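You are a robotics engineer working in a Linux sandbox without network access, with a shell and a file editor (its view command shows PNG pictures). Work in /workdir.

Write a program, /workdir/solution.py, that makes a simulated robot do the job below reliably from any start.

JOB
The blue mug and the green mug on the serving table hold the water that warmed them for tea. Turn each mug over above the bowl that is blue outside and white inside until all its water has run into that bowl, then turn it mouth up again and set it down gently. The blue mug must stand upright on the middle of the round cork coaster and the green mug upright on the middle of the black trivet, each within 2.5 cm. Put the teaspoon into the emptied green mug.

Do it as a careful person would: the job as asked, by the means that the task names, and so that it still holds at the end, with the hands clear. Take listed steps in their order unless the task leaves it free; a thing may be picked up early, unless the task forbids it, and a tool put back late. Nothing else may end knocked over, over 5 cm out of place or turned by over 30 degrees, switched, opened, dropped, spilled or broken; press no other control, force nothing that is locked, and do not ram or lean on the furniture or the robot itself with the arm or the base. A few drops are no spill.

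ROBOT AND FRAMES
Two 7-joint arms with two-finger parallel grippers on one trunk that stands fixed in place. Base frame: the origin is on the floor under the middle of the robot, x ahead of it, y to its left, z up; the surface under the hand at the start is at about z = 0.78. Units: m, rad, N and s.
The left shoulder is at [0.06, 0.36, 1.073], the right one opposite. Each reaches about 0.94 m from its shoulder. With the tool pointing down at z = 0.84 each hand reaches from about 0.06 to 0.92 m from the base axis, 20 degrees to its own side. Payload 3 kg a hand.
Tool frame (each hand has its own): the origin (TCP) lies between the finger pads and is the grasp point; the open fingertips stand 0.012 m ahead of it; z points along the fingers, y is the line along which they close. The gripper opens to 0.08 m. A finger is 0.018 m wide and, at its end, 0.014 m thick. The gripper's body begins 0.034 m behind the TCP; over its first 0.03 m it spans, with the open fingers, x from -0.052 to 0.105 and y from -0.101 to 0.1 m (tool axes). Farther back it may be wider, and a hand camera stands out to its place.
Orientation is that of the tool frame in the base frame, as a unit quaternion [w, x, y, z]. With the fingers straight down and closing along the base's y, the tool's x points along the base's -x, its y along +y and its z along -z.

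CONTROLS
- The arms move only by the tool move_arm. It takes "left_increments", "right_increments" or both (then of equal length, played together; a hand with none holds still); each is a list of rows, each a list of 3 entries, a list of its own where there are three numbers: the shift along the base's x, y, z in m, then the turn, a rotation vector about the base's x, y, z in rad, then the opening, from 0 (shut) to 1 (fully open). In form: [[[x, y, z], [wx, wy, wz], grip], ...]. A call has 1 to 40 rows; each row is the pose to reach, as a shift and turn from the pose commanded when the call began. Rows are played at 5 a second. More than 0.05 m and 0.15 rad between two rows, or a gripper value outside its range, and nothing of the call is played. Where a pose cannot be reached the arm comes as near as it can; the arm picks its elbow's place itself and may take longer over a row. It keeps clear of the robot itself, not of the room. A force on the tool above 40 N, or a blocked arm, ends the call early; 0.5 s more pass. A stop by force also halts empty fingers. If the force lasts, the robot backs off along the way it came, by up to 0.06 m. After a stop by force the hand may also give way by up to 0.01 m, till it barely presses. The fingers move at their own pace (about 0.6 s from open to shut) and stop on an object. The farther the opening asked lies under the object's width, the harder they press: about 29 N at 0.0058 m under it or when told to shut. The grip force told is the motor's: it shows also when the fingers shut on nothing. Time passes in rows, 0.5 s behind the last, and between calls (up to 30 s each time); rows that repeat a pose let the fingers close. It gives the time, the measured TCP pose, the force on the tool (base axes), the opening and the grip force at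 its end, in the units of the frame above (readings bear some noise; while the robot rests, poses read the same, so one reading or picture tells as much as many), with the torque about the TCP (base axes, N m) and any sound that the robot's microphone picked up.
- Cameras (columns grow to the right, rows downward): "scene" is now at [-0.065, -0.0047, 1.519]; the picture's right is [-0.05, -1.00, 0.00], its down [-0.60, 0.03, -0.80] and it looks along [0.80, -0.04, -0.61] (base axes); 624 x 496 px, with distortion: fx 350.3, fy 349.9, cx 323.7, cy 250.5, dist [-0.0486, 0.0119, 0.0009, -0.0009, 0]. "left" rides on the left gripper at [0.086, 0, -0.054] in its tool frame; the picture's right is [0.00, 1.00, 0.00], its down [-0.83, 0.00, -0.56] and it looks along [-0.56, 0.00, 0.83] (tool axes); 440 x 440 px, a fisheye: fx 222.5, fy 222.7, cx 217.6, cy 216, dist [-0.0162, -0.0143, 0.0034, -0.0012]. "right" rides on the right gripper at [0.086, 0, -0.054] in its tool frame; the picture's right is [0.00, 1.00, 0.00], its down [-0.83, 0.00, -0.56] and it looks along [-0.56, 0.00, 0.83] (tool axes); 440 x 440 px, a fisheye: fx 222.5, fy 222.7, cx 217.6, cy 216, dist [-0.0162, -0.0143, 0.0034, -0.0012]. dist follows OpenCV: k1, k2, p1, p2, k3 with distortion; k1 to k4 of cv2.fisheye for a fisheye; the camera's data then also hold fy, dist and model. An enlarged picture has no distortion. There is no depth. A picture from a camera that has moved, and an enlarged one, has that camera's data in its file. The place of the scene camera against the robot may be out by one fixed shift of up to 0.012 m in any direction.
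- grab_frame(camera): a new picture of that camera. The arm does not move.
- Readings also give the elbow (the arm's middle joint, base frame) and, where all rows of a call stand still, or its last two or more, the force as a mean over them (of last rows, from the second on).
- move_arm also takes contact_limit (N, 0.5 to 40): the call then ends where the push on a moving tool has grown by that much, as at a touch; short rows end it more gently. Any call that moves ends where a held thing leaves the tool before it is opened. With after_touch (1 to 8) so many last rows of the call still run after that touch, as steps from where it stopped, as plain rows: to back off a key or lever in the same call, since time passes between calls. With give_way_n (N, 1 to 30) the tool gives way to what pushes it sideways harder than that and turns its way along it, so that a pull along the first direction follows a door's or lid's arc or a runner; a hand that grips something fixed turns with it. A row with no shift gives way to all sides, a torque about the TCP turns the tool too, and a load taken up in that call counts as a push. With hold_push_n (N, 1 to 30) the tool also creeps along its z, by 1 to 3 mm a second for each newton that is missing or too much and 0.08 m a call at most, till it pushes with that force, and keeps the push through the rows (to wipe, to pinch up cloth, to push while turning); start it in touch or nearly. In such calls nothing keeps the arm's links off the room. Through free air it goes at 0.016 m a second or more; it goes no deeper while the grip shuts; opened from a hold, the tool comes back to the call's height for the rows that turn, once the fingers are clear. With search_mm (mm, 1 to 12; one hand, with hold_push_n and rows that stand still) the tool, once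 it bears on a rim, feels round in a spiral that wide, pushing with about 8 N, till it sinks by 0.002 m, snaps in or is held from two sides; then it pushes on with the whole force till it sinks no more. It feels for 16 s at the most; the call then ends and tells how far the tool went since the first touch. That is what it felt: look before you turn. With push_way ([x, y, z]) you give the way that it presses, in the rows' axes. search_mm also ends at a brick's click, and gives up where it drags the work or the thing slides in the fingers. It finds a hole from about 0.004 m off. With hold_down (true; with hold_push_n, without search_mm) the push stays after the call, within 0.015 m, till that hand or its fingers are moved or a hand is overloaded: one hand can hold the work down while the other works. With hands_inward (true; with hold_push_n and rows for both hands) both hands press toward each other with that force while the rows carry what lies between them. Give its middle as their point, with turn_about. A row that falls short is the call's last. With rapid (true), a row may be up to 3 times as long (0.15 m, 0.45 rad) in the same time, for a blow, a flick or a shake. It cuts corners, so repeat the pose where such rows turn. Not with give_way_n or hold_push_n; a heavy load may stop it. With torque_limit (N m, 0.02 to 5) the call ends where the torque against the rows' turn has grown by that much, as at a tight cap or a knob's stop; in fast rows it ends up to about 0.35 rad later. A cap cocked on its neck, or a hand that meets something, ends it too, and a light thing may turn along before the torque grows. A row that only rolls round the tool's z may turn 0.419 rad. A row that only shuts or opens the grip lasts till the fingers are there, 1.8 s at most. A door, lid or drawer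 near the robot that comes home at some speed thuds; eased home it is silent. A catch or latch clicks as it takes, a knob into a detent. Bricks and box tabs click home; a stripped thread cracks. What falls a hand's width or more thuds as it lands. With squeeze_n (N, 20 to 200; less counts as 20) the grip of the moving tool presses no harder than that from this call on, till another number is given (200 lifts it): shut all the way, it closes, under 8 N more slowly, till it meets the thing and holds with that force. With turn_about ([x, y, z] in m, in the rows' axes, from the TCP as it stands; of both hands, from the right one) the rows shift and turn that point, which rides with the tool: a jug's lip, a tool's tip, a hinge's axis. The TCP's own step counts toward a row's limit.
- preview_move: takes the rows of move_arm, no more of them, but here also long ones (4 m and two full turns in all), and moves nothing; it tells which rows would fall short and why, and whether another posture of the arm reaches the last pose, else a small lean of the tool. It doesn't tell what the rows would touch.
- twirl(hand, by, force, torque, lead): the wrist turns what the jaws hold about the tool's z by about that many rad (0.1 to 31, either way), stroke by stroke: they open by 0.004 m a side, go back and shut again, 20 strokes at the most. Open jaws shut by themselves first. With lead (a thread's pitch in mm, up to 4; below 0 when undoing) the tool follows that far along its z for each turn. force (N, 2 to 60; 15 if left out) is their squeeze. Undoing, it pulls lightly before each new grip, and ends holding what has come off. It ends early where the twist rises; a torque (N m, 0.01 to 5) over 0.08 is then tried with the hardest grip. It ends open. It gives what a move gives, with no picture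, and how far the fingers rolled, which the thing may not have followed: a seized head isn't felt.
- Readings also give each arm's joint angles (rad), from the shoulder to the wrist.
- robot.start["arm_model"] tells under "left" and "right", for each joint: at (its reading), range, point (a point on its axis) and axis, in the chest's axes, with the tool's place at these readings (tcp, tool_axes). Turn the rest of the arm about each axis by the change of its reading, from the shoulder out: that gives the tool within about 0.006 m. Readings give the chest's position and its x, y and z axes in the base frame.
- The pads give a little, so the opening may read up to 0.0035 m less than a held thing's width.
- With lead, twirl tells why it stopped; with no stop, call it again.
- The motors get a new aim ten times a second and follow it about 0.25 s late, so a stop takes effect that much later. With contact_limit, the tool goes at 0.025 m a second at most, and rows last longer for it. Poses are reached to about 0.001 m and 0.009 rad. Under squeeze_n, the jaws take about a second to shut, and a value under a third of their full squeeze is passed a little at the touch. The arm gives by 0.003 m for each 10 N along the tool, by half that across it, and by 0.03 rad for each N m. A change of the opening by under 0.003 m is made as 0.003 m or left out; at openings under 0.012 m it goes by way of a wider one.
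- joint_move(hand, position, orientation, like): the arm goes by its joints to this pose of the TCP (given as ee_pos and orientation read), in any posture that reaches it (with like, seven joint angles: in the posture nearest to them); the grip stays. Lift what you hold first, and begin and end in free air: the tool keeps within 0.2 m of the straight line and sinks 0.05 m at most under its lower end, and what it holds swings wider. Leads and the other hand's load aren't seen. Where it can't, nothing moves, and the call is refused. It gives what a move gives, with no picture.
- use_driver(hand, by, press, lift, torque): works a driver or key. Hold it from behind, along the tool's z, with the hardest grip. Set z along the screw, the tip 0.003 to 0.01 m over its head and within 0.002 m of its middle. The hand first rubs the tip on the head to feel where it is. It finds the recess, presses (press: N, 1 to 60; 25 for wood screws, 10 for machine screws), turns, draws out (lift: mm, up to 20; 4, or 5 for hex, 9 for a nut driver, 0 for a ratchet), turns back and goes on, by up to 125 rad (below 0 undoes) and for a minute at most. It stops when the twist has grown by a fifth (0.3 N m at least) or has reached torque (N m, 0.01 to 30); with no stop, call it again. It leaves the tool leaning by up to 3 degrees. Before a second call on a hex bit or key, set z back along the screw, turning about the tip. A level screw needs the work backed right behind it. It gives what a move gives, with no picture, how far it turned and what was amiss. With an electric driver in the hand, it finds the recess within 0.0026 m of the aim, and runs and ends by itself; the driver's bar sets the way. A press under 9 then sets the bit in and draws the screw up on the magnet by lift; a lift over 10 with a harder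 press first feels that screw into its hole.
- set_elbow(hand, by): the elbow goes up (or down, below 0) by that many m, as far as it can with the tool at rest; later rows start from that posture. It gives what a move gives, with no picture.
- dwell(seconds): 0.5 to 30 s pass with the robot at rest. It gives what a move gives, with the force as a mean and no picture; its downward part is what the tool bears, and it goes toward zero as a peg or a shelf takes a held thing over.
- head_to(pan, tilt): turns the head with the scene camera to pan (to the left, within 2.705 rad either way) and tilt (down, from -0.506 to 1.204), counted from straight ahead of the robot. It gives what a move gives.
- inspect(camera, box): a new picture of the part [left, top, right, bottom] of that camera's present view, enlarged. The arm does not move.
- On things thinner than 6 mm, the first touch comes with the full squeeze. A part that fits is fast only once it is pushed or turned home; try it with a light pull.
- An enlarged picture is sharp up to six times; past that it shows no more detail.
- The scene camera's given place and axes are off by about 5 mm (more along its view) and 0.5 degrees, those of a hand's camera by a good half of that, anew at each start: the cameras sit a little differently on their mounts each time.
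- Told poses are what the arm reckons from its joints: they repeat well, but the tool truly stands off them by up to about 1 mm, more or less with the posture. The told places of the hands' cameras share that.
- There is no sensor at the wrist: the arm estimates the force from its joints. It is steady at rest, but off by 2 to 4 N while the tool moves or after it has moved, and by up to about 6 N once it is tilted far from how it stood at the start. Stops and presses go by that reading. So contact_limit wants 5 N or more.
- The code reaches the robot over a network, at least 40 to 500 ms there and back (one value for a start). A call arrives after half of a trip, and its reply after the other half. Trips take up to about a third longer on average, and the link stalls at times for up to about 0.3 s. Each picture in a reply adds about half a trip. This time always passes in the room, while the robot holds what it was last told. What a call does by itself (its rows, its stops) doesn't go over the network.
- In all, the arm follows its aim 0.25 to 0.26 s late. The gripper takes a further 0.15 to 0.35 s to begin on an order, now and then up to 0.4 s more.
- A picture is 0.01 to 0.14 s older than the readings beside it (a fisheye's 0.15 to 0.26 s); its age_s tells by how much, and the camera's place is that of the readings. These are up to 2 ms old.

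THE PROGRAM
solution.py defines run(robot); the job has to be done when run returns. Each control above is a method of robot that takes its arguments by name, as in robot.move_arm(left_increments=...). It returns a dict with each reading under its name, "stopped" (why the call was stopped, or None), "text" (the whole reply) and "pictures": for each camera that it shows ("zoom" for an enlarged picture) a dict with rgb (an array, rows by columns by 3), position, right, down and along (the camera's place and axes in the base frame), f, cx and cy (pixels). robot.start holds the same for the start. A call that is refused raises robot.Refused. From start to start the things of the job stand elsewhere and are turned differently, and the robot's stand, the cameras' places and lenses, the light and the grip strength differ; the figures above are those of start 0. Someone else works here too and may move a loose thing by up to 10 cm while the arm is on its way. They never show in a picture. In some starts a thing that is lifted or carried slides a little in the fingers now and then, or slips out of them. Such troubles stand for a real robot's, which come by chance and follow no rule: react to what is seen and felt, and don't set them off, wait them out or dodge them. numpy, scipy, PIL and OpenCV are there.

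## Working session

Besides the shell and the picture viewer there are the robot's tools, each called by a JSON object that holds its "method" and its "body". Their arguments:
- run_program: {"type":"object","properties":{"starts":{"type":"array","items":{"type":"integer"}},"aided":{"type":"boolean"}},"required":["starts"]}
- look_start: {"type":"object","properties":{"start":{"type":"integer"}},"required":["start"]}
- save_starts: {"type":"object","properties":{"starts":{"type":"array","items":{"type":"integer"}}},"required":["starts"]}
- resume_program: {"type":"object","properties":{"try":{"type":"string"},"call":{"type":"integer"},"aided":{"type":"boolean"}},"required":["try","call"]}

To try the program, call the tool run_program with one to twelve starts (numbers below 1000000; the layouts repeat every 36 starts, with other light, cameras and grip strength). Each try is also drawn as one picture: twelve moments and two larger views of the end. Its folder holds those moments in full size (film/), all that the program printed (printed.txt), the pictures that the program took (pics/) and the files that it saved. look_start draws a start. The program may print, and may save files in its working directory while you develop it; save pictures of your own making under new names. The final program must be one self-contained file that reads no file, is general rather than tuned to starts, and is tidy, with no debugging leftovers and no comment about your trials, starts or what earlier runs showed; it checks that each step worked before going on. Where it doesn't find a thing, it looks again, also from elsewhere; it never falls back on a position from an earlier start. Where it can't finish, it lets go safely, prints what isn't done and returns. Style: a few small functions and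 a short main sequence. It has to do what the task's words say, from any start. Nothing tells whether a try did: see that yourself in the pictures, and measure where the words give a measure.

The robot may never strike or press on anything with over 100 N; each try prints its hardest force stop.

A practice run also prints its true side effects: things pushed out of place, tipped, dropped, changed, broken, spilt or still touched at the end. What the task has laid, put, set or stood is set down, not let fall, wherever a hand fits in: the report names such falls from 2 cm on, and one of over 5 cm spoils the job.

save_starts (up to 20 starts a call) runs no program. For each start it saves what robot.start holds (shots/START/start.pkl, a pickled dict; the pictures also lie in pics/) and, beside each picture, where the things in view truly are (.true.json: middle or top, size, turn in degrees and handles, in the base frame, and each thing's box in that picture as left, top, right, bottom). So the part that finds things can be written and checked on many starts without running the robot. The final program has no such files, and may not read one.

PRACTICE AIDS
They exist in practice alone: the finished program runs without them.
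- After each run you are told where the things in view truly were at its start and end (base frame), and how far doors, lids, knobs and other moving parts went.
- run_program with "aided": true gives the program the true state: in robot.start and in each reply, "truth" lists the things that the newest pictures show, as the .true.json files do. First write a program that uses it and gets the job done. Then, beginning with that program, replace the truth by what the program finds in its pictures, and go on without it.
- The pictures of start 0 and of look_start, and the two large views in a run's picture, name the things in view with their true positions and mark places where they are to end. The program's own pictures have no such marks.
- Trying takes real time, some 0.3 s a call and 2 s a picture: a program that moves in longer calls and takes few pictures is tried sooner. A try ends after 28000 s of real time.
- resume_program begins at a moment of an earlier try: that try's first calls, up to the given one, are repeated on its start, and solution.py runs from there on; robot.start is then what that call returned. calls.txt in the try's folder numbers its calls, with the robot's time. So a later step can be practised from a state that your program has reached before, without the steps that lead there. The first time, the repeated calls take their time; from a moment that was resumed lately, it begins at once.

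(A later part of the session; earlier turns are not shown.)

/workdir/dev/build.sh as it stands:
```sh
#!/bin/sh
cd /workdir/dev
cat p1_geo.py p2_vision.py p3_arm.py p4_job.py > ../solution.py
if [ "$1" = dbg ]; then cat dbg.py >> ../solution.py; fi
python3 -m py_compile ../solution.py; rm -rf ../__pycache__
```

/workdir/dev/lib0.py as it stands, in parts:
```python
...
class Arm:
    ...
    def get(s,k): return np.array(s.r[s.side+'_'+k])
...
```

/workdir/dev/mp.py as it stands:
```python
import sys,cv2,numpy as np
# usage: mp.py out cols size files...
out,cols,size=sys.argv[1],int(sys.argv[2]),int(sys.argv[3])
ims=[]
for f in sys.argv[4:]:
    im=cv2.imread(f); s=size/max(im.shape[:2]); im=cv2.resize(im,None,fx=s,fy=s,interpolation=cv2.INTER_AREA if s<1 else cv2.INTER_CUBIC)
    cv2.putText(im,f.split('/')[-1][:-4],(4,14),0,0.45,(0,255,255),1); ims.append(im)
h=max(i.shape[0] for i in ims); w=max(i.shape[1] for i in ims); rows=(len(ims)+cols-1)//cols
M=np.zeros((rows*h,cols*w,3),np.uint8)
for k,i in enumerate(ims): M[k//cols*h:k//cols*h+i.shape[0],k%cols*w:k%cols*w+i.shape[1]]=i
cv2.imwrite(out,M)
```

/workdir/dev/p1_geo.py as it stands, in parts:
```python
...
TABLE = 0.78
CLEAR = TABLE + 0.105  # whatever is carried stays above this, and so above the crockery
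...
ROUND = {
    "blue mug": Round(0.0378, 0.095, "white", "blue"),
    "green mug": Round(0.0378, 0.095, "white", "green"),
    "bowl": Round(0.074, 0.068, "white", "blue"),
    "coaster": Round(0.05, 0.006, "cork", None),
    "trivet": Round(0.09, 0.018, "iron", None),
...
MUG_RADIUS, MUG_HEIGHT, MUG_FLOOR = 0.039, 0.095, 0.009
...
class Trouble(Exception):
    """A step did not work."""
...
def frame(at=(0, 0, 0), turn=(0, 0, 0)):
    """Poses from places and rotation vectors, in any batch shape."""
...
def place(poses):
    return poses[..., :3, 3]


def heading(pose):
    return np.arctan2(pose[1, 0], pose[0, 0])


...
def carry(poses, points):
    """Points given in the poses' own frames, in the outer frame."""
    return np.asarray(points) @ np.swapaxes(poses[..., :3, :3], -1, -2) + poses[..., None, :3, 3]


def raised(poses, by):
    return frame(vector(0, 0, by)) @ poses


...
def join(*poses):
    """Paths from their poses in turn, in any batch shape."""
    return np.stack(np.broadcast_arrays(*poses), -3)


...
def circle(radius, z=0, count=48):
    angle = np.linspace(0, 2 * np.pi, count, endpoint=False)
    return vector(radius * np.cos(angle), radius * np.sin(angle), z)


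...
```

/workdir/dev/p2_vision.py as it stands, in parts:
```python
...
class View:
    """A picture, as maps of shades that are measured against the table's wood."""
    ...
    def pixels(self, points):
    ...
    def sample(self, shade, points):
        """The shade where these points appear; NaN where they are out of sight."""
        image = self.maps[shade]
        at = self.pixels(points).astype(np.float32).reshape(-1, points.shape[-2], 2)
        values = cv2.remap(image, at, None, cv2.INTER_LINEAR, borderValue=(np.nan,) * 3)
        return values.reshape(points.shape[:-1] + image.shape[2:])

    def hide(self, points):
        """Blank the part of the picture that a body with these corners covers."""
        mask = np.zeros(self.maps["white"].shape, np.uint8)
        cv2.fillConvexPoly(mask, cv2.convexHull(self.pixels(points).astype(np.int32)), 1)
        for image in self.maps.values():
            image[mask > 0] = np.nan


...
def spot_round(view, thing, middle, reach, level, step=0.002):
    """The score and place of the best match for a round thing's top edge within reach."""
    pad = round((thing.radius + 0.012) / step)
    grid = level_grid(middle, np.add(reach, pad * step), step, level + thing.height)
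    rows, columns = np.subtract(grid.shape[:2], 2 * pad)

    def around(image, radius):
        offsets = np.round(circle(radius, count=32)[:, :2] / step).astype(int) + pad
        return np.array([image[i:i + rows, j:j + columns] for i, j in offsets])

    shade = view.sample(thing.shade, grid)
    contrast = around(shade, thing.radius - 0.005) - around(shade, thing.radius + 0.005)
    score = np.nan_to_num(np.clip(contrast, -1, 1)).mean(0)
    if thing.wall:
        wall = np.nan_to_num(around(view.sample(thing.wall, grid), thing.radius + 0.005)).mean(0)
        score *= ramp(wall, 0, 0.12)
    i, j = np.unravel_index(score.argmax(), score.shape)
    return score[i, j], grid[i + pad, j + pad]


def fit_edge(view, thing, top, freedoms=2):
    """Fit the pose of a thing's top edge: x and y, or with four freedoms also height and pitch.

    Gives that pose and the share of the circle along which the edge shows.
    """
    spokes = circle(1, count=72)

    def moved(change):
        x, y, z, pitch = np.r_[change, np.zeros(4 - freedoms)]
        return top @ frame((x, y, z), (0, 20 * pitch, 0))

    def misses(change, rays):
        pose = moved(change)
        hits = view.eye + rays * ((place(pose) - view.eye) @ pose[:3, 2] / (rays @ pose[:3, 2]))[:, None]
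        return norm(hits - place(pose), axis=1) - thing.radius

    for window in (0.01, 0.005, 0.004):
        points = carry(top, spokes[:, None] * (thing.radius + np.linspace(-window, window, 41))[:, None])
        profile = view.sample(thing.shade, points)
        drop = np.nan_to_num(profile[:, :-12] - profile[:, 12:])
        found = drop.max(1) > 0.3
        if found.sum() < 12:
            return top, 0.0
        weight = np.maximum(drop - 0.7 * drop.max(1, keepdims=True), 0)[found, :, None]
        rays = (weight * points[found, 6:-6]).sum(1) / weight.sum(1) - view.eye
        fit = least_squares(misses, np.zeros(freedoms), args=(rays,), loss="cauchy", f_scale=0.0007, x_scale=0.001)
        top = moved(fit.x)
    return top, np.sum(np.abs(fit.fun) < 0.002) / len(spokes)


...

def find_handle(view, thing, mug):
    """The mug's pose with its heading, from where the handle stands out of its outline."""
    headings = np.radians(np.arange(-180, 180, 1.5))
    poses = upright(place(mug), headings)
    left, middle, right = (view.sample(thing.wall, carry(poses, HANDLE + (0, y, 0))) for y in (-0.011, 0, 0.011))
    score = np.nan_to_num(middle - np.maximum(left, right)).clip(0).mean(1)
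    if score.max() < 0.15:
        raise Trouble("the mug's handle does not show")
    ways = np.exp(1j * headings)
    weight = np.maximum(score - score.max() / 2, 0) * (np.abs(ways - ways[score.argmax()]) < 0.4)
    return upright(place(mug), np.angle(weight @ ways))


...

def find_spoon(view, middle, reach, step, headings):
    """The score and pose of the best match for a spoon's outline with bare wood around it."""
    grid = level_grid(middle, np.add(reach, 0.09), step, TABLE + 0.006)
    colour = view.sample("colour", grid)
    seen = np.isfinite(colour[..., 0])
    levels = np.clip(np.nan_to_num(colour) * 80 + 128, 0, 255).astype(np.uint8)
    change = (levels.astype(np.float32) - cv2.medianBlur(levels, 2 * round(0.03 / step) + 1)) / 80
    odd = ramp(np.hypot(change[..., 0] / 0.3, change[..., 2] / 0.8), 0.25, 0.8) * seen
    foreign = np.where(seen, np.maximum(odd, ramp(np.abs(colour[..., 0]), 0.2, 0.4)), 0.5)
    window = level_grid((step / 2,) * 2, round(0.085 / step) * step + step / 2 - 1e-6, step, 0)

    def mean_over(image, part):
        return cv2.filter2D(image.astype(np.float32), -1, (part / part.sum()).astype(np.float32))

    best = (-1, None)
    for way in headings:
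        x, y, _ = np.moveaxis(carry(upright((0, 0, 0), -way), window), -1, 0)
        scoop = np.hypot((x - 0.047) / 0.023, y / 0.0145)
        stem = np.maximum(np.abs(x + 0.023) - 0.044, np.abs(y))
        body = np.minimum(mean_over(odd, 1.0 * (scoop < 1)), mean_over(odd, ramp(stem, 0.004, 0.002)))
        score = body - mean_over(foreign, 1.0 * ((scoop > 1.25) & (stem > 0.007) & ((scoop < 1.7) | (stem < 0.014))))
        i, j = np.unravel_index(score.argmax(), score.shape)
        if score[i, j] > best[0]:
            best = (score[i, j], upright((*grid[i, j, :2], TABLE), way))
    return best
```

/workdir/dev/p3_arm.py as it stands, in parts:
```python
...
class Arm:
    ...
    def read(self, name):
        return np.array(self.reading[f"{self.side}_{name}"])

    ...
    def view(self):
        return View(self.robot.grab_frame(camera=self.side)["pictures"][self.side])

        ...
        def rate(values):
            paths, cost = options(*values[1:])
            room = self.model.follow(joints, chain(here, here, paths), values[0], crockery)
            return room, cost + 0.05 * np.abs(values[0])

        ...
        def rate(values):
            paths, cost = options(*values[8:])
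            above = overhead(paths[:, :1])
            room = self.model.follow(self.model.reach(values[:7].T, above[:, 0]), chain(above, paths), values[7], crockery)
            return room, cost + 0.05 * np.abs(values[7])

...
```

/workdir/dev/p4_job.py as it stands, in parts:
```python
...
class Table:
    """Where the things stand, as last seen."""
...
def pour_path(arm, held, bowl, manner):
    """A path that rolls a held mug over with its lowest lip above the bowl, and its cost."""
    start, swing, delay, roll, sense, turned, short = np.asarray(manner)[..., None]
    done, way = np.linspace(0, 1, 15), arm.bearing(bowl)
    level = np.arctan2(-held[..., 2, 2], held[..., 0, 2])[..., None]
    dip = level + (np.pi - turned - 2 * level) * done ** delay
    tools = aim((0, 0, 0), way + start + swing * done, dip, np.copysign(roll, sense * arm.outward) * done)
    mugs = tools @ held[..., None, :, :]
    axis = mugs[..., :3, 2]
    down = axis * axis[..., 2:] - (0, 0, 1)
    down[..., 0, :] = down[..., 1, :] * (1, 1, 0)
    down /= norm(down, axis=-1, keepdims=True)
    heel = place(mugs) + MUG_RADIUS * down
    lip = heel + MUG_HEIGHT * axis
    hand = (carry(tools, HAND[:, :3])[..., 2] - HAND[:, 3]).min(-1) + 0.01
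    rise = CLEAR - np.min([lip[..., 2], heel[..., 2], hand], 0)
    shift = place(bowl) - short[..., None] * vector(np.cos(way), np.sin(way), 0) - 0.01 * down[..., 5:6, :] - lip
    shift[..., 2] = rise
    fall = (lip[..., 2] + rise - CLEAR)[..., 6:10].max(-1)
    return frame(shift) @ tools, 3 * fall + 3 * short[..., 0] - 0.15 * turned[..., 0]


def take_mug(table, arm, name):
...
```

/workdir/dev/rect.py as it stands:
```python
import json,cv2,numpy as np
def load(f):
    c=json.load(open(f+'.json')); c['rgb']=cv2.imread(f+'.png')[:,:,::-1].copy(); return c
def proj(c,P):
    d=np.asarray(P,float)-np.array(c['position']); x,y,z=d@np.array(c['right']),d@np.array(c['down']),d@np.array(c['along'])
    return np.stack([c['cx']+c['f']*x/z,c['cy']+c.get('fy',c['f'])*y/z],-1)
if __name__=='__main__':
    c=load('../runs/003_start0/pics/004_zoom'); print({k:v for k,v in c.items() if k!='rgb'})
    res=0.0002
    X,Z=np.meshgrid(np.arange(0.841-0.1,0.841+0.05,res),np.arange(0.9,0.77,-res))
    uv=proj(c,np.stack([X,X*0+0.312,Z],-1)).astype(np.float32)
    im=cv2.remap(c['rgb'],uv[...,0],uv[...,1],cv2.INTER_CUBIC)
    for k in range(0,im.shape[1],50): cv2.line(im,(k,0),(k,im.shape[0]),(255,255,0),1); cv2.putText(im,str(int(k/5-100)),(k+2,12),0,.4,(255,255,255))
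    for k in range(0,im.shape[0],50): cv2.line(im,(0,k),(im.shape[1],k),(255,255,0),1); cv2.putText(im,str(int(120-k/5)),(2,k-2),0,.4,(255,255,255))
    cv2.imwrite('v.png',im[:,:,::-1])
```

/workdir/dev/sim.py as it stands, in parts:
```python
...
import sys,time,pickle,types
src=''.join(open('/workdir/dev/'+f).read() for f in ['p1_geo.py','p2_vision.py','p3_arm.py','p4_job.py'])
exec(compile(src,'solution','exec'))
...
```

```bash
cd /workdir/dev; python3 - <<'E'
s=open('p4_job.py').read()
s=s.replace('''    fall = (lip[..., 2] + rise - CLEAR)[..., 6:10].max(-1)
    return frame(shift) @ tools, 3 * fall + 3 * short[..., 0] - 0.15 * turned[..., 0]
''','''    fall = (lip[..., 2] + rise - CLEAR)[..., 6:10].max(-1)
    beyond = np.maximum((place(mugs) + shift)[..., 0].max(-1) + MUG_RADIUS - place(bowl)[0] - 0.08, 0)
    return frame(shift) @ tools, 3 * (fall + beyond + short[..., 0]) - 0.15 * turned[..., 0]
''')
open('p4_job.py','w').write(s)
E
cat > dbg.py <<'E'


# ---- dev only
import pickle as _pk, traceback as _tb, time as _time
np.set_printoptions(precision=3, suppress=True, linewidth=220)
_D = {"truth": [], "n": 0, "log": []}


class _Spy:
    def __init__(s, robot):
        s._r, s.start, s.Refused = robot, robot.start, robot.Refused

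    def __getattr__(s, name):
        def call(**kw):
            _D["n"] += 1
            r = getattr(s._r, name)(**kw)
            if r.get("truth"):
                _D["truth"] = r["truth"]
            side = kw.get("hand") or ("left" if "left_increments" in kw else "right" if "right_increments" in kw else None)
            if side:
                print(f"   #{_D['n']} {r['clock']:.0f}s {name[:5]} {side[0]} {len(kw.get(side + '_increments', []))}", np.array(r[side + "_ee_pos"]),
                      np.round(r[side + "_joint angles"], 2), "F", np.array(r[side + "_wrist_force"]), "op", r[side + "_opening"], r[side + "_gripper_force"],
                      "STOP " + str(r["stopped"]) if r["stopped"] else "", [l for l in r["text"].split("\n") if "sound" in l.lower()] or "")
            return r
        return call


def _true(name, pose):
    out = []
    for t in _D["truth"]:
        if t["name"].split()[-1] == name.split()[-1] and "centre" in t:
            c = np.array(t["centre"][:2])
            if t["name"] == "mug":
                c = c - 0.018 * np.array([np.cos(np.radians(t["yaw"])), np.sin(np.radians(t["yaw"]))])
            out.append((norm(c - pose[:2, 3]), (pose[:2, 3] - c) * 1e3, t.get("yaw", 0), t.get("tilt", 0)))
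    if not out:
        return ""
    _, e, yaw, tl = min(out, key=lambda o: o[0])
    return f"err {e.round(1)} yaw {yaw} tilt {tl}"


_find, _held, _search, _run, _look = find, find_held_mug, search, run, Table.look


def find(view, name, *a, **k):
    score, pose = _find(view, name, *a, **k)
    print(f" #{_D['n']} find {name} {score:.2f}", place(pose), f"h {np.degrees(heading(pose)):.0f}", _true(name, pose))
    _D["log"].append((_D["n"], "find", name, a, pose, _D["truth"]))
    return score, pose


def find_held_mug(view, thing, tool, held):
    new = _held(view, thing, tool, held)
    print(f" #{_D['n']} held", place(new) * 1e3, f"dip {np.degrees(np.arctan2(-new[2, 2], new[0, 2])):.1f} mug", place(tool @ new), _true("mug", tool @ new),
          [t["foot_top_z"] for t in _D["truth"] if "foot_top_z" in t and t["name"] == "mug"])
    _D["log"].append((_D["n"], "held", tool, held, new, _D["truth"]))
    return new


def search(rate, ranges):
    v = _search(rate, ranges)
    r, c = rate(v[:, None])
    print(f" plan room {r[0]:.2f} cost {np.ravel(c)[0]:.2f}", v[7:] if len(v) > 10 else v)
    return v


def _look2(self, view, name, *a, **k):
    off = _look(self, view, name, *a, **k)
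    print(f"  look {name} off {off * 1e3:.1f} heading {np.degrees(heading(self.poses[name])):.1f}")
    return off


Table.look = _look2


def run(robot):
    try:
        _run(_Spy(robot))
    except Exception:
        _tb.print_exc()
    _pk.dump(_D["log"], open("log.pkl", "wb"))
E
./build.sh dbg
```

```text
(no output)
```

{"method": "run_program", "body": {"starts": [0], "aided": true}}

```text
start 0: the program ran to its end; ended at 59 s after 25 calls; force stops 0; side effects: mug is still touched; picture: runs/008_start0/film.png
truly, at the start (base frame, m): mug middle [0.823, 0.312, 0.827], turned 180.0 degrees; slop bowl middle [0.804, -0.01, 0.814], turned 93.0 degrees; coaster top [0.62, 0.394, 0.786], turned 99.0 degrees; mug middle [0.705, -0.154, 0.827], turned 180.0 degrees; trivet top [0.641, -0.318, 0.798], turned 79.0 degrees; teaspoon middle [0.599, 0.06, 0.787], turned -52.0 degrees; trivet middle [0.641, -0.318, 0.789], turned 79.0 degrees; coaster middle [0.62, 0.394, 0.783], turned 99.0 degrees; tea bag middle [0.833, -0.172, 0.784]; tea bag middle [0.834, -0.234, 0.784]; tumbler middle [0.91, -0.205, 0.826], turned -90.0 degrees
truly, at the end (base frame, m): mug middle [0.794, 0.058, 0.933], turned -168.0 degrees; slop bowl middle [0.804, -0.01, 0.814], turned 93.0 degrees; coaster top [0.62, 0.394, 0.786], turned 99.0 degrees; mug middle [0.705, -0.154, 0.827], turned 180.0 degrees; trivet top [0.641, -0.318, 0.798], turned 79.0 degrees; teaspoon middle [0.599, 0.06, 0.787], turned -52.0 degrees; tea bag middle [0.833, -0.172, 0.784]; sugar bowl lid middle [1.02, 0.035, 0.856], turned -90.0 degrees; sugar bowl middle [1.02, 0.035, 0.812], turned -90.0 degrees; left serving table drawer middle [0.764, 0.146, 0.662], slid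 to 0.0 (shut 0.0, open 0.34); tumbler middle [0.91, -0.205, 0.826], turned -90.0 degrees; tea bag middle [0.834, -0.234, 0.784]; kettle switch middle [1.024, 0.252, 0.818], turned to 0.0 degrees (shut 0.0, open 14.0); tumbler middle [1.03, -0.16, 0.826], turned -90.0 degrees; sponge middle [0.875, -0.65, 0.796]; trivet middle [0.641, -0.318, 0.789], turned 79.0 degrees
truly, parts that move: kettle switch turns from 0 (shut) to 14 (open) degrees: 0 at the start, 0 to 0 on the way, 0 at the end; kettle lid turns from 0 (shut) to 82 (open) degrees: -0 at the start, -0 to -0 on the way, -0 at the end; left serving table drawer slides from 0 (shut) to 340 (open) mm: 0 at the start, 0 to 0 on the way, 0 at the end
09 0.879] [-1.05  1.13  1.18  2.03 -2.52  0.72 -1.44] F [-0.3  1.1  1.4] op 0.048 0.2  
 #13 find blue mug 0.51 [0.842 0.315 0.78 ] h 0 err [1.2 2.6] yaw 180.0 tilt 0
  look blue mug off 0.5 heading 3.0
   #14 36s move_ l 5 [0.777 0.311 0.85 ] [-0.95  1.23  1.12  1.84 -2.54  0.68 -1.49] F [ 1.1 -0.2  0.3] op 0.048 0.1  
 #15 find blue mug 0.53 [0.841 0.307 0.78 ] h 0 err [ 0.3 -4.9] yaw 180.0 tilt 0
  look blue mug off 7.5 heading -2.1
   #16 39s move_ l 4 [0.777 0.311 0.85 ] [-0.94  1.22  1.11  1.84 -2.52  0.68 -1.5 ] F [ 1.  -1.2  1. ] op 0.0138 28.7  
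   #17 41s move_ l 5 [0.777 0.311 0.87 ] [-0.96  1.19  1.14  1.86 -2.47  0.68 -1.52] F [ 0.6  1.3 -2.5] op 0.0138 29.1  
   #18 43s move_ l 7 [0.776 0.31  0.959] [-1.04  1.05  1.23  1.9  -2.28  0.56 -1.68] F [ 0.2 -0.4 -3.7] op 0.0138 28.3  
 #19 held [-23.297   1.492  83.121] dip 30.8 mug [0.831 0.306 0.893] err [-8.3  0. ] yaw 177.0 tilt 3 [[0.884, 0.985], [0.78, 0.875]]
   #20 48s move_ l 17 [0.749 0.009 0.948] [-0.13  1.18  1.2   1.5  -2.12  1.58 -1.2 ] F [-0.9 -0.3 -1.6] op 0.0138 28.9  
 plan room 0.34 cost -0.23 [-0.743  0.91  -0.441  1.284  2.756  0.849  2.698  0.   ]
   #21 52s joint l 0 [0.748 0.009 0.948] [-0.02  1.    0.96  1.48 -1.91  1.42 -1.14] F [ 1.2 -0.2 -2.2] op 0.0138 28.5  
   #22 54s joint l 0 [0.748 0.008 0.948] [ 0.14  0.87  0.7   1.47 -1.72  1.28 -1.11] F [ 1.1  0.4 -1.7] op 0.0138 29.3  
   #23 56s move_ l 4 [0.754 0.017 0.947] [ 0.08  0.84  0.7   1.53 -1.77  1.17 -1.12] F [ 0.3  0.3 -1.3] op 0.0138 29.2  
   #24 58s move_ l 9 [0.752 0.041 0.957] [ 0.05  0.74  0.65  1.64 -1.83  1.08 -1.47] F [ 0.7  0.  -0.8] op 0.0138 29.0  
 #25 held [-30.644   1.272  79.627] dip 26.1 mug [0.801 0.073 0.894] err [-11.8  11.5] yaw -168.0 tilt 20 [[0.874, 0.993], [0.78, 0.875]]
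 #25 find bowl 0.00 [0.686 0.134 0.78 ] h 0 err [-117.8  144.1] yaw 93.0 tilt 0
Traceback (most recent call last):
  File "solution.py", line 912, in run
    _run(_Spy(robot))
    ~~~~^^^^^^^^^^^^^
  File "solution.py", line 829, in run
    serve(table, table.left, "blue mug")
    ~~~~~^^^^^^^^^^^^^^^^^^^^^^^^^^^^^^^
  File "solution.py", line 762, in serve
    pour(table, arm, manner)
    ~~~~^^^^^^^^^^^^^^^^^^^^
  File "solution.py", line 714, in pour
    off = table.look(look_past_mug(arm), "bowl")
  File "solution.py", line 902, in _look2
    off = _look(self, view, name, *a, **k)
  File "solution.py", line 597, in look
    raise Trouble(f"the {name} is not where it was")
<run_path>.Trouble: the bowl is not where it was
```

```bash
cd /workdir; head -40 runs/008_start0/printed.txt | cut -c1-200; wc -l solution.py; ls runs/008_start0/pics | tr '\n' ' '; python3 dev/mp.py dev/v.png 3 440 runs/008_start0/pics/*_zoom.png $(ls runs/008_start0/pics/*_left.png | tail -n +2)
```

```text
   #1 4s joint l 0 [0.6  0.6  1.08] [-1.78  0.41  1.17  2.09 -2.05 -0.3  -1.77] F [0.5 0.4 1.1] op 0.08 0.0  
   #2 8s joint r 0 [ 0.6   -0.601  1.079] [-1.8   0.42  1.18  2.09 -2.05 -0.28 -1.77] F [3.5 0.8 0.1] op 0.08 0.0  
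 #7 find blue mug 0.46 [0.854 0.321 0.78 ] h 0 err [13.   9.5] yaw 180.0 tilt 0
 #7 find blue mug 0.18 [0.748 0.008 0.78 ] h 0 err [ 25.  162.2] yaw 180.0 tilt 0
 #7 find blue mug 0.00 [ 0.48 -0.72  0.78] h 0 err [-243. -566.] yaw 180.0 tilt 0
 #7 find green mug 0.02 [0.533 0.009 0.78 ] h 0 err [-189.9  162.8] yaw 180.0 tilt 0
 #7 find green mug 0.57 [ 0.736 -0.148  0.78 ] h 0 err [13.   6.2] yaw 180.0 tilt 0
 #7 find green mug 0.56 [ 0.736 -0.148  0.78 ] h 0 err [13.   6.4] yaw 180.0 tilt 0
 #7 find bowl 0.33 [ 0.817 -0.001  0.78 ] h 0 err [13.5  8.6] yaw 93.0 tilt 0
 #7 find bowl 0.53 [ 0.818 -0.002  0.78 ] h 0 err [14.2  8.1] yaw 93.0 tilt 0
 #7 find bowl 0.00 [ 0.48 -0.72  0.78] h 0 err [-324. -710.] yaw 93.0 tilt 0
 #7 find coaster 0.97 [0.627 0.402 0.78 ] h 0 err [6.6 8. ] yaw 99.0 tilt 0
 #7 find coaster 0.00 [ 0.879 -0.3    0.78 ] h 0 err [ 258.7 -694.3] yaw 99.0 tilt 0
 #7 find coaster 0.11 [ 0.88  -0.299  0.78 ] h 0 err [ 259.8 -692.5] yaw 99.0 tilt 0
 #7 find trivet 0.15 [1.078 0.302 0.78 ] h 0 err [437.5 620.4] yaw 79.0 tilt 0
 #7 find trivet 0.47 [ 0.651 -0.315  0.78 ] h 0 err [10.   3.1] yaw 79.0 tilt 0
 #7 find trivet 0.62 [ 0.635 -0.314  0.78 ] h 0 err [-5.8  4. ] yaw 79.0 tilt 0
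 #7 find teaspoon 0.58 [0.606 0.07  0.78 ] h -48 err [ 7. 10.] yaw -52.0 tilt 0
 #7 find teaspoon 0.65 [0.604 0.064 0.78 ] h -52 err [5. 4.] yaw -52.0 tilt 0
 #7 find teaspoon 0.31 [ 0.994 -0.178  0.78 ] h -12 err [ 395. -238.] yaw -52.0 tilt 0
   #8 20s move_ l 4 [0.6  0.6  1.08] [-1.78  0.41  1.16  2.09 -2.05 -0.3  -1.77] F [0.2 0.1 1. ] op 0.048 0.0  
 plan room 0.32 cost -0.19 [-0.912  0.612  1.    -0.488  1.929  2.755  0.571  2.621  0.   ]
   #9 29s joint l 0 [0.7   0.321 1.08 ] [-1.4   0.79  1.55  2.17 -1.98  0.56 -1.74] F [-0.3 -0.9  1.3] op 0.048 0.0  
   #10 32s move_ l 6 [0.74  0.322 0.969] [-1.16  1.    1.29  2.04 -2.32  0.61 -1.59] F [0.5 0.1 0.9] op 0.048 0.0  
 #11 find blue mug 0.57 [0.842 0.314 0.78 ] h 0 err [0.7 2.4] yaw 180.0 tilt 0
  look blue mug off 14.2 heading 2.8
   #12 34s move_ l 8 [0.735 0.309 0.879] [-1.05  1.13  1.18  2.03 -2.52  0.72 -1.44] F [-0.3  1.1  1.4] op 0.048 0.2  
 #13 find blue mug 0.51 [0.842 0.315 0.78 ] h 0 err [1.2 2.6] yaw 180.0 tilt 0
  look blue mug off 0.5 heading 3.0
   #14 36s move_ l 5 [0.777 0.311 0.85 ] [-0.95  1.23  1.12  1.84 -2.54  0.68 -1.49] F [ 1.1 -0.2  0.3] op 0.048 0.1  
 #15 find blue mug 0.53 [0.841 0.307 0.78 ] h 0 err [ 0.3 -4.9] yaw 180.0 tilt 0
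  look blue mug off 7.5 heading -2.1
   #16 39s move_ l 4 [0.777 0.311 0.85 ] [-0.94  1.22  1.11  1.84 -2.52  0.68 -1.5 ] F [ 1.  -1.2  1. ] op 0.0138 28.7  
   #17 41s move_ l 5 [0.777 0.311 0.87 ] [-0.96  1.19  1.14  1.86 -2.47  0.68 -1.52] F [ 0.6  1.3 -2.5] op 0.0138 29.1  
   #18 43s move_ l 7 [0.776 0.31  0.959] [-1.04  1.05  1.23  1.9  -2.28  0.56 -1.68] F [ 0.2 -0.4 -3.7] op 0.0138 28.3  
 #19 held [-23.297   1.492  83.121] dip 30.8 mug [0.831 0.306 0.893] err [-8.3  0. ] yaw 177.0 tilt 3 [[0.884, 0.985], [0.78, 0.875]]
   #20 48s move_ l 17 [0.749 0.009 0.948] [-0.13  1.18  1.2   1.5  -2.12  1.58 -1.2 ] F [-0.9 -0.3 -1.6] op 0.0138 28.9  
 plan room 0.34 cost -0.23 [-0.743  0.91  -0.441  1.284  2.756  0.849  2.698  0.   ]
   #21 52s joint l 0 [0.748 0.009 0.948] [-0.02  1.    0.96  1.48 -1.91  1.42 -1.14] F [ 1.2 -0.2 -2.2] op 0.0138 28.5  
   #22 54s joint l 0 [0.748 0.008 0.948] [ 0.14  0.87  0.7   1.47 -1.72  1.28 -1.11] F [ 1.1  0.4 -1.7] op 0.0138 29.3  
915 solution.py
000_left.json 000_left.png 000_right.json 000_right.png 000_scene.json 000_scene.png 005_scene.json 005_scene.png 006_zoom.json 006_zoom.png 007_zoom.json 007_zoom.png 008_zoom.json 008_zoom.png 014_left.json 014_left.png 016_left.json 016_left.png 019_left.json 019_left.png 024_left.json 024_left.png 032_left.json 032_left.png 
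```

View /workdir/dev/v.png

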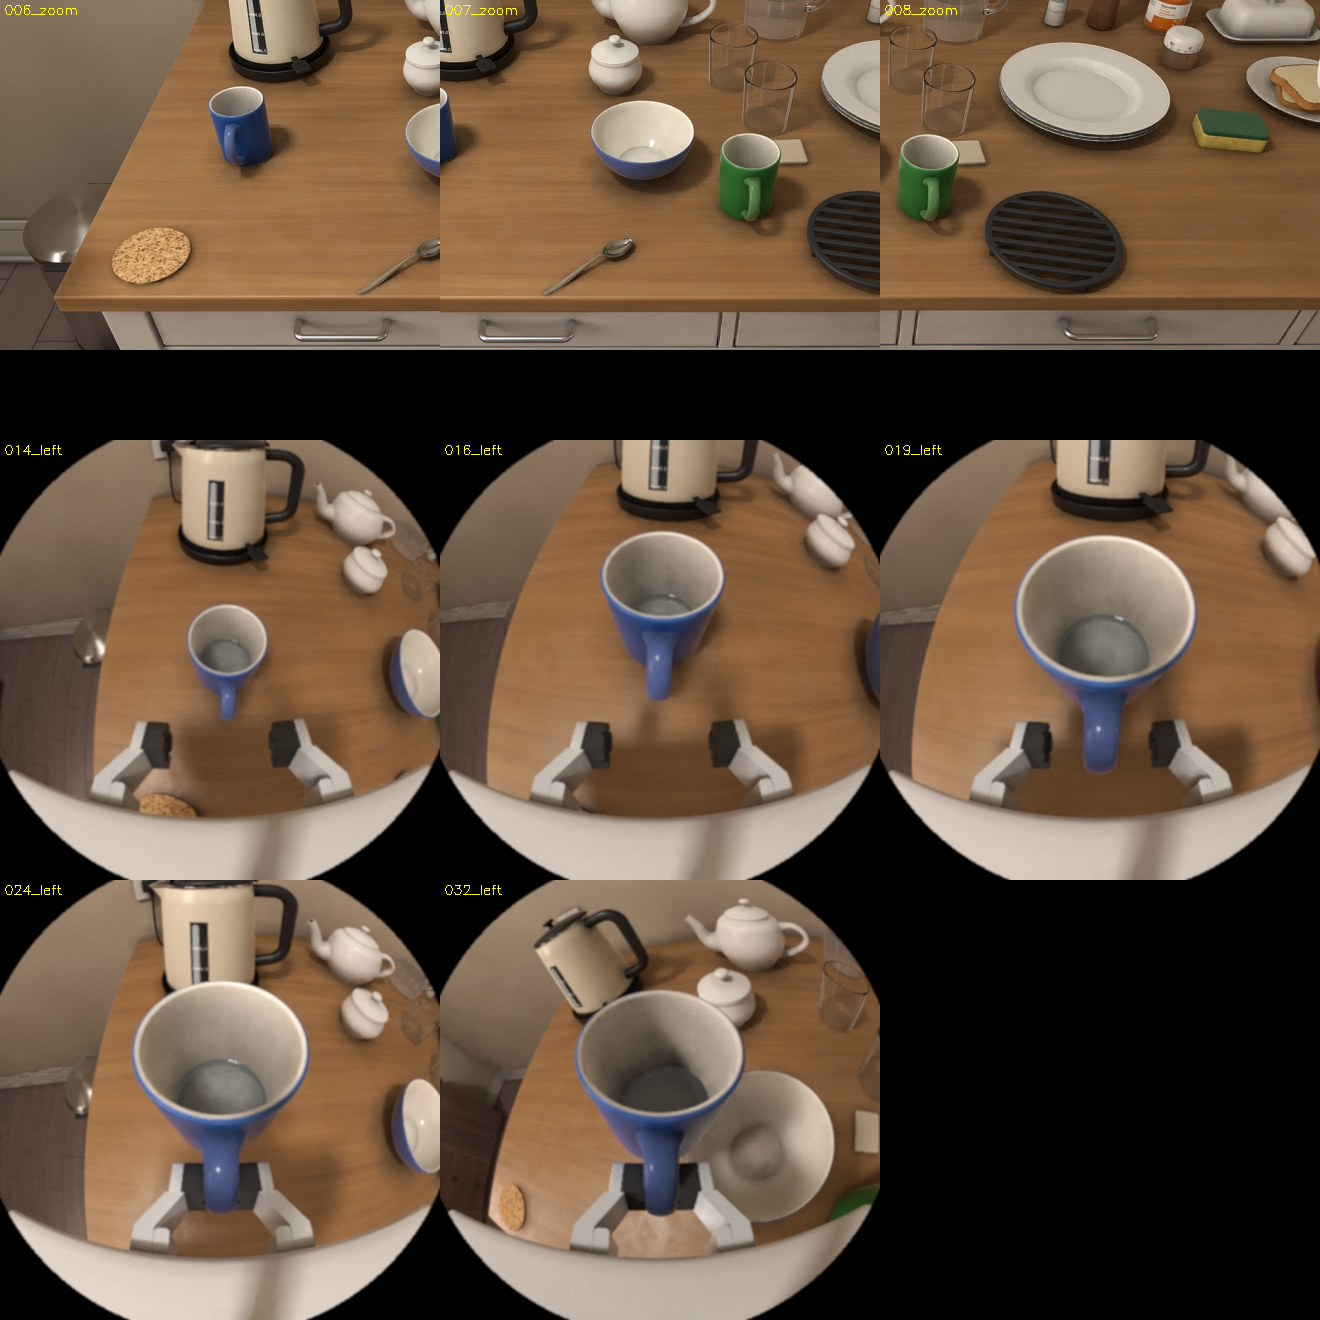

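```bash
cd /workdir/dev; python3 - <<'E'
s=open('p2_vision.py').read()
a=s.index('def fit_edge('); b=s.index('def find_handle(')
s=s[:a]+'''def fit_edge(view, thing, top, freedoms):
    """Shift the pose of a thing's top edge along its x, y and, with three freedoms, z, to fit the picture.

    Gives that pose and the share of the circle along which the edge shows.
    """
    spokes = circle(1, count=72)

    def moved(shift):
        return top @ frame(np.r_[shift, 0][:3])

    def misses(shift, rays):
        pose = moved(shift)
        hits = view.eye + rays * ((place(pose) - view.eye) @ pose[:3, 2] / (rays @ pose[:3, 2]))[:, None]
        return norm(hits - place(pose), axis=1) - thing.radius

    for window in (0.012, 0.007, 0.005):
        points = carry(top, spokes[:, None] * (thing.radius + np.linspace(-window, window, 41))[:, None])
        profile = view.sample(thing.shade, points) - (view.sample(thing.wall, points) if thing.wall else 0)
        drop = np.nan_to_num(profile[:, :-12] - profile[:, 12:])
        found = drop.max(1) > 0.3
        if found.sum() < 12:
            return top, 0.0
        weight = np.maximum(drop - 0.7 * drop.max(1, keepdims=True), 0)[found, :, None]
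        rays = (weight * points[found, 6:-6]).sum(1) / weight.sum(1) - view.eye
        fit = least_squares(misses, np.zeros(freedoms), args=(rays,), loss="cauchy", f_scale=0.0015, x_scale=0.001)
        top = moved(fit.x)
    return top, np.sum(np.abs(fit.fun) < 0.003) / len(spokes)


def find_round(view, thing, middle, reach, level):
    """The score and the pose of a round thing that stands on a level."""
    score, at = spot_round(view, thing, middle, reach, level)
    top, share = fit_edge(view, thing, frame(at), 3 if norm(at - view.eye) < 4 * thing.radius else 2)
    return min(score, share), frame((*place(top)[:2], level))


'''+s[b:]
a=s.index('def find_held_mug('); b=s.index('def find_spoon(')
s=s[:a]+'''def find_held_mug(view, thing, tool, held):
    """The mug's pose in the tool frame, from its rim; it swings about the grasp when it slides."""
    to_rim = frame((0, 0, MUG_HEIGHT))

    def fit(swing):
        rim = frame(turn=(0, swing, 0)) @ held @ to_rim
        top, share = fit_edge(view, thing, tool @ rim, 3)
        seen = place(inv(tool) @ top)
        rim = frame(turn=(0, np.arctan2(seen[0], seen[2]) - np.arctan2(rim[0, 3], rim[2, 3]), 0)) @ rim
        rim[:3, 3] = seen
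        return share, rim

    share, rim = max(map(fit, (0, -0.15, 0.15, -0.3, 0.3)), key=lambda hit: round(hit[0], 1))
    if share < 0.5:
        raise Trouble("the mug does not show in the hand")
    return rim @ inv(to_rim)


'''+s[b:]
s=s.replace('''    if thing.wall:
        wall =''','''    if thing.wall and (thing.radius < 0.05 or norm(view.eye[:2] - middle) > 0.35):
        wall =''')
open('p2_vision.py','w').write(s)
E
cat > vt.py <<'E'
import sys,pickle,glob,os
exec(compile(''.join(open('/workdir/dev/'+f).read() for f in ['p1_geo.py','p2_vision.py','p3_arm.py','p4_job.py']),'solution','exec'))
from rect import load
np.set_printoptions(precision=3,suppress=True,linewidth=200)
def overlay(c,curves,scale=3,box=None):
    v=View(c); im=cv2.resize(c['rgb'][:,:,::-1],None,fx=scale,fy=scale,interpolation=cv2.INTER_CUBIC)
    for pts,col in curves:
        for p in (v.pixels(pts)+.5)*scale-.5: cv2.circle(im,(int(round(p[0])),int(round(p[1]))),1,col,-1)
    if box: im=im[box[1]*scale:box[3]*scale,box[0]*scale:box[2]*scale]
    return im
E
cat > t2.py <<'E'
exec(open('vt.py').read())
d='../runs/008_start0/'; log=pickle.load(open(d+'log.pkl','rb')); ims=[]
for f in ('014','016','019'):
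    c=load(d+'pics/'+f+'_left'); v=View(c); th=ROUND['blue mug']
    sc,P=find_round(v,th,(.84,.31),.14,TABLE); top,sh=fit_edge(v,th,raised(P,.095),3); print(f,sc,place(P),place(top),sh,np.degrees(heading(find_handle(v,th,P))))
    if f!='014': ims.append(overlay(c,[(carry(top,circle(th.radius,count=72)),(0,0,255))],3,(115,80,335,300)))
H=[l for l in log if l[1]=='held']; held=H[0][3]
for f,l in zip(('024','032'),H):
    c=load(d+'pics/'+f+'_left'); v=View(c); new=find_held_mug(v,th,l[2],held); print(place(new),np.degrees(np.arctan2(-new[2,2],new[0,2])),place(l[2]@new),[t for t in l[5] if t['name']=='mug'][0])
    cur=[(carry(l[2]@new,circle(th.radius,.095,count=72)),(0,0,255)),(carry(l[2]@new,circle(.039,0,count=72)),(0,255,255))]
    if f=='032':
        v.hide(carry(l[2]@new,np.r_[circle(.041),circle(.041,.095)])); sc,P=find_round(v,ROUND['bowl'],(.817,0),.14,TABLE); print(sc,place(P))
    ims.append(overlay(c,cur,3,(115,80,335,300)))
cv2.imwrite('v.png',np.vstack([np.hstack(ims[:2]),np.hstack(ims[2:])]))
E
python3 t2.py
```

```text
014 0.6111111111111112 [0.842 0.315 0.78 ] [0.835 0.312 0.888] 1.0 3.021812017755873
016 0.92860734 [0.837 0.311 0.78 ] [0.837 0.311 0.881] 1.0 -0.16410201994818263
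019 0.90104806 [0.839 0.31  0.78 ] [0.839 0.31  0.879] 1.0 0.23051454129411636
[-0.02   0.001  0.093] 35.976324537554305 [0.841 0.306 0.89 ] {'name': 'mug', 'centre': [0.821, 0.307, 0.935], 'size': [0.116, 0.078, 0.095], 'yaw': 177.0, 'tilt': 3, 'foot_top_z': [0.884, 0.985], 'handles': [[0.768, 0.31, 0.945]]}
[-0.034  0.001  0.088] 27.733570380780268 [0.806 0.077 0.887] {'name': 'mug', 'centre': [0.795, 0.058, 0.933], 'size': [0.116, 0.078, 0.095], 'yaw': -168.0, 'tilt': 20, 'foot_top_z': [0.874, 0.993], 'handles': [[0.743, 0.044, 0.942]]}
0.5548128 [ 0.803 -0.012  0.78 ]
```

View /workdir/dev/v.png

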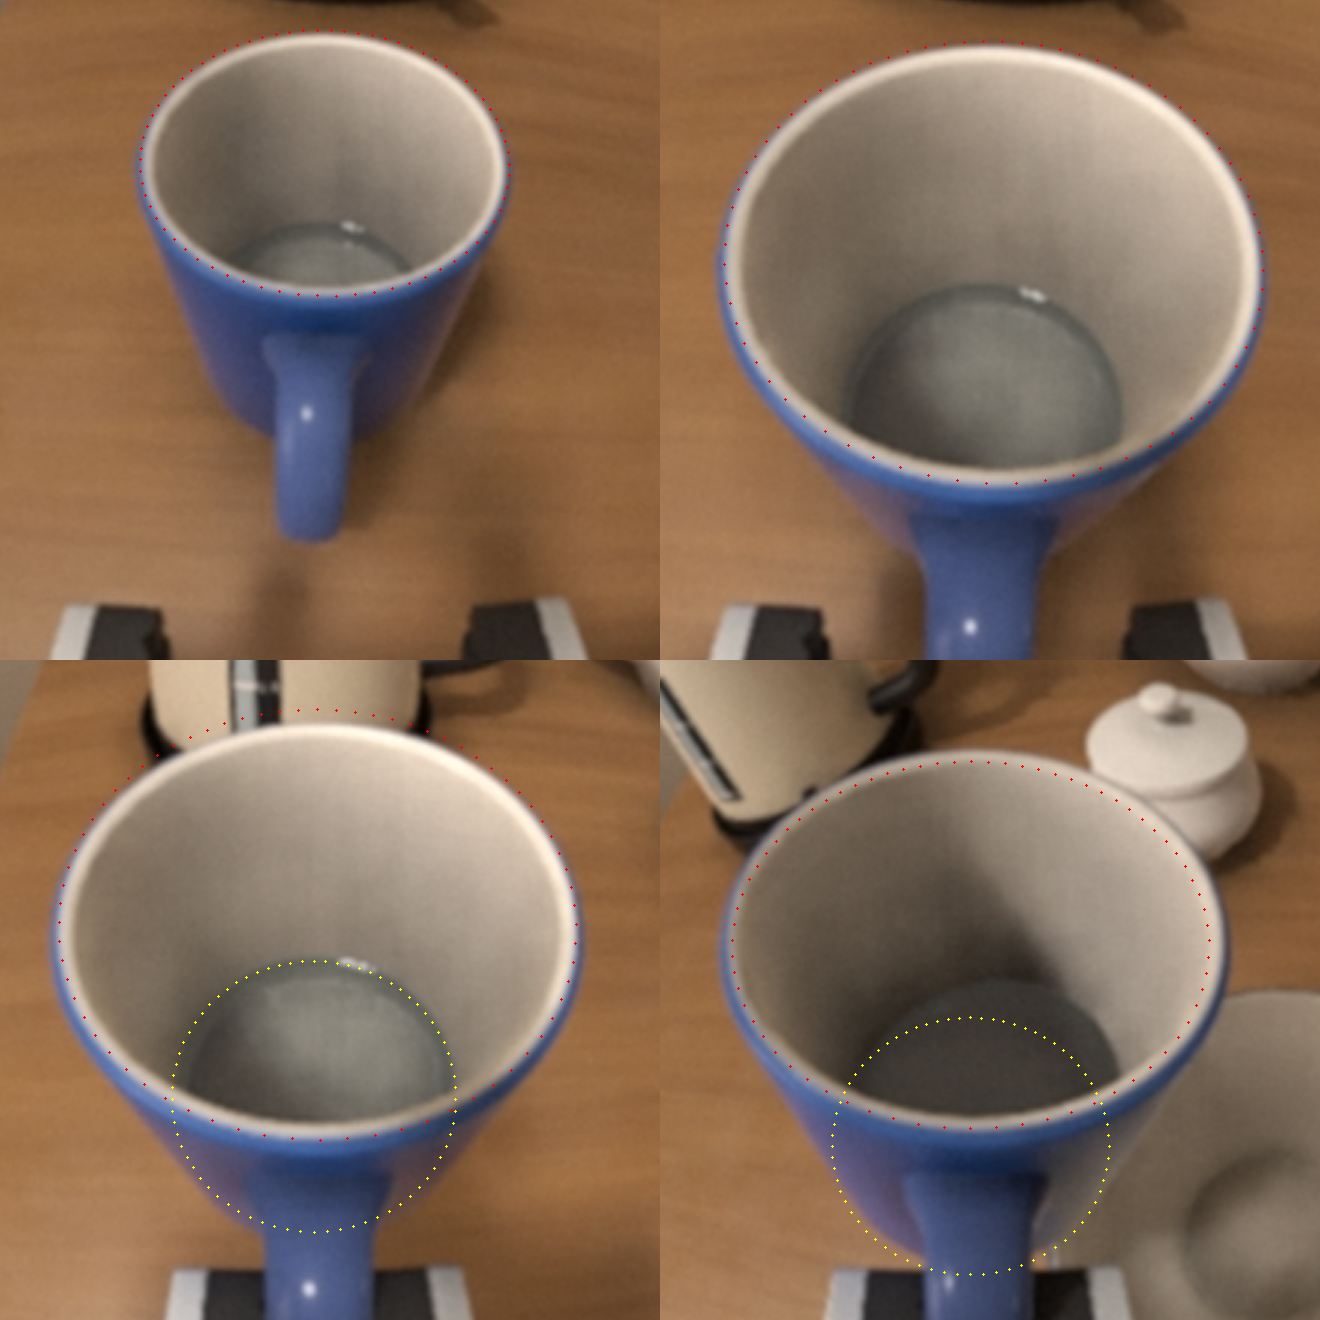

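```bash
cd /workdir/dev; python3 - <<'E'
s=open('p2_vision.py').read()
a=s.index('def fit_edge('); b=s.index('def find_handle(')
s=s[:a]+'''def fit_edge(view, thing, top):
    """Fit a thing's top edge to the picture; top gives its pose for two offsets, in m.

    Gives the fitted pose and the share of the circle along which the edge shows.
    """
    spokes, offsets = circle(1, count=72), np.zeros(2)

    def misses(offsets, rays):
        pose = top(*offsets)
        hits = view.eye + rays * ((place(pose) - view.eye) @ pose[:3, 2] / (rays @ pose[:3, 2]))[:, None]
        return norm(hits - place(pose), axis=1) - thing.radius

    for window in (0.012, 0.007, 0.005):
        points = carry(top(*offsets), spokes[:, None] * (thing.radius + np.linspace(-window, window, 41))[:, None])
        profile = view.sample(thing.shade, points) - (view.sample(thing.wall, points) if thing.wall else 0)
        drop = np.nan_to_num(profile[:, :-12] - profile[:, 12:])
        found = drop.max(1) > 0.3
        if found.sum() < 10:
            return top(*offsets), 0.0
        weight = np.maximum(drop - 0.7 * drop.max(1, keepdims=True), 0)[found, :, None]
        rays = (weight * points[found, 6:-6]).sum(1) / weight.sum(1) - view.eye
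        fit = least_squares(misses, offsets, args=(rays,), loss="cauchy", f_scale=0.002, x_scale=0.001)
        offsets = fit.x
    return top(*offsets), np.sum(np.abs(fit.fun) < 0.003) / len(spokes)


def find_round(view, thing, middle, reach, level):
    """The score and the pose of a round thing that stands on a level."""
    score, at = spot_round(view, thing, middle, reach, level)
    top, share = fit_edge(view, thing, lambda x, y: frame(at + (x, y, 0)))
    return min(score, share), raised(top, -thing.height)


'''+s[b:]
a=s.index('def find_held_mug('); b=s.index('def find_spoon(')
s=s[:a]+'''def find_held_mug(view, thing, tool, held):
    """The mug's pose in the tool frame, from its rim; it swings about the grasp when it slides."""
    rim = held @ frame((0, 0, MUG_HEIGHT))
    fits = [fit_edge(view, thing, lambda sag, side: tool @ frame((0, side, 0), (0, swing + sag / 0.07, 0)) @ rim)
            for swing in (0, -0.15, 0.15, -0.3, 0.3)]
    top, share = max(fits, key=lambda fit: round(fit[1], 1))
    if share < 0.4:
        raise Trouble("the mug does not show in the hand")
    return inv(tool) @ top @ frame((0, 0, -MUG_HEIGHT))


'''+s[b:]
open('p2_vision.py','w').write(s)
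s=open('p1_geo.py').read()
s=s.replace('0.0378','0.0395')
open('p1_geo.py','w').write(s)
E
sed -i 's/top,sh=fit_edge(v,th,raised(P,.095),3)/top,sh=raised(P,.095),0/' t2.py; python3 t2.py; ./build.sh dbg
```

```text
014 0.9166666666666666 [0.842 0.311 0.78 ] [0.842 0.311 0.875] 0 0.13721479821618848
016 0.9712238 [0.843 0.311 0.78 ] [0.843 0.311 0.875] 0 -0.004064609783989146
019 0.9178953 [0.842 0.31  0.78 ] [0.842 0.31  0.875] 0 0.41889887398133235
[-0.023  0.002  0.093] 32.8716122907554 [0.839 0.306 0.887] {'name': 'mug', 'centre': [0.821, 0.307, 0.935], 'size': [0.116, 0.078, 0.095], 'yaw': 177.0, 'tilt': 3, 'foot_top_z': [0.884, 0.985], 'handles': [[0.768, 0.31, 0.945]]}
[-0.032  0.001  0.09 ] 27.36377620399623 [0.809 0.077 0.888] {'name': 'mug', 'centre': [0.795, 0.058, 0.933], 'size': [0.116, 0.078, 0.095], 'yaw': -168.0, 'tilt': 20, 'foot_top_z': [0.874, 0.993], 'handles': [[0.743, 0.044, 0.942]]}
0.5548128 [ 0.804 -0.013  0.78 ]
```

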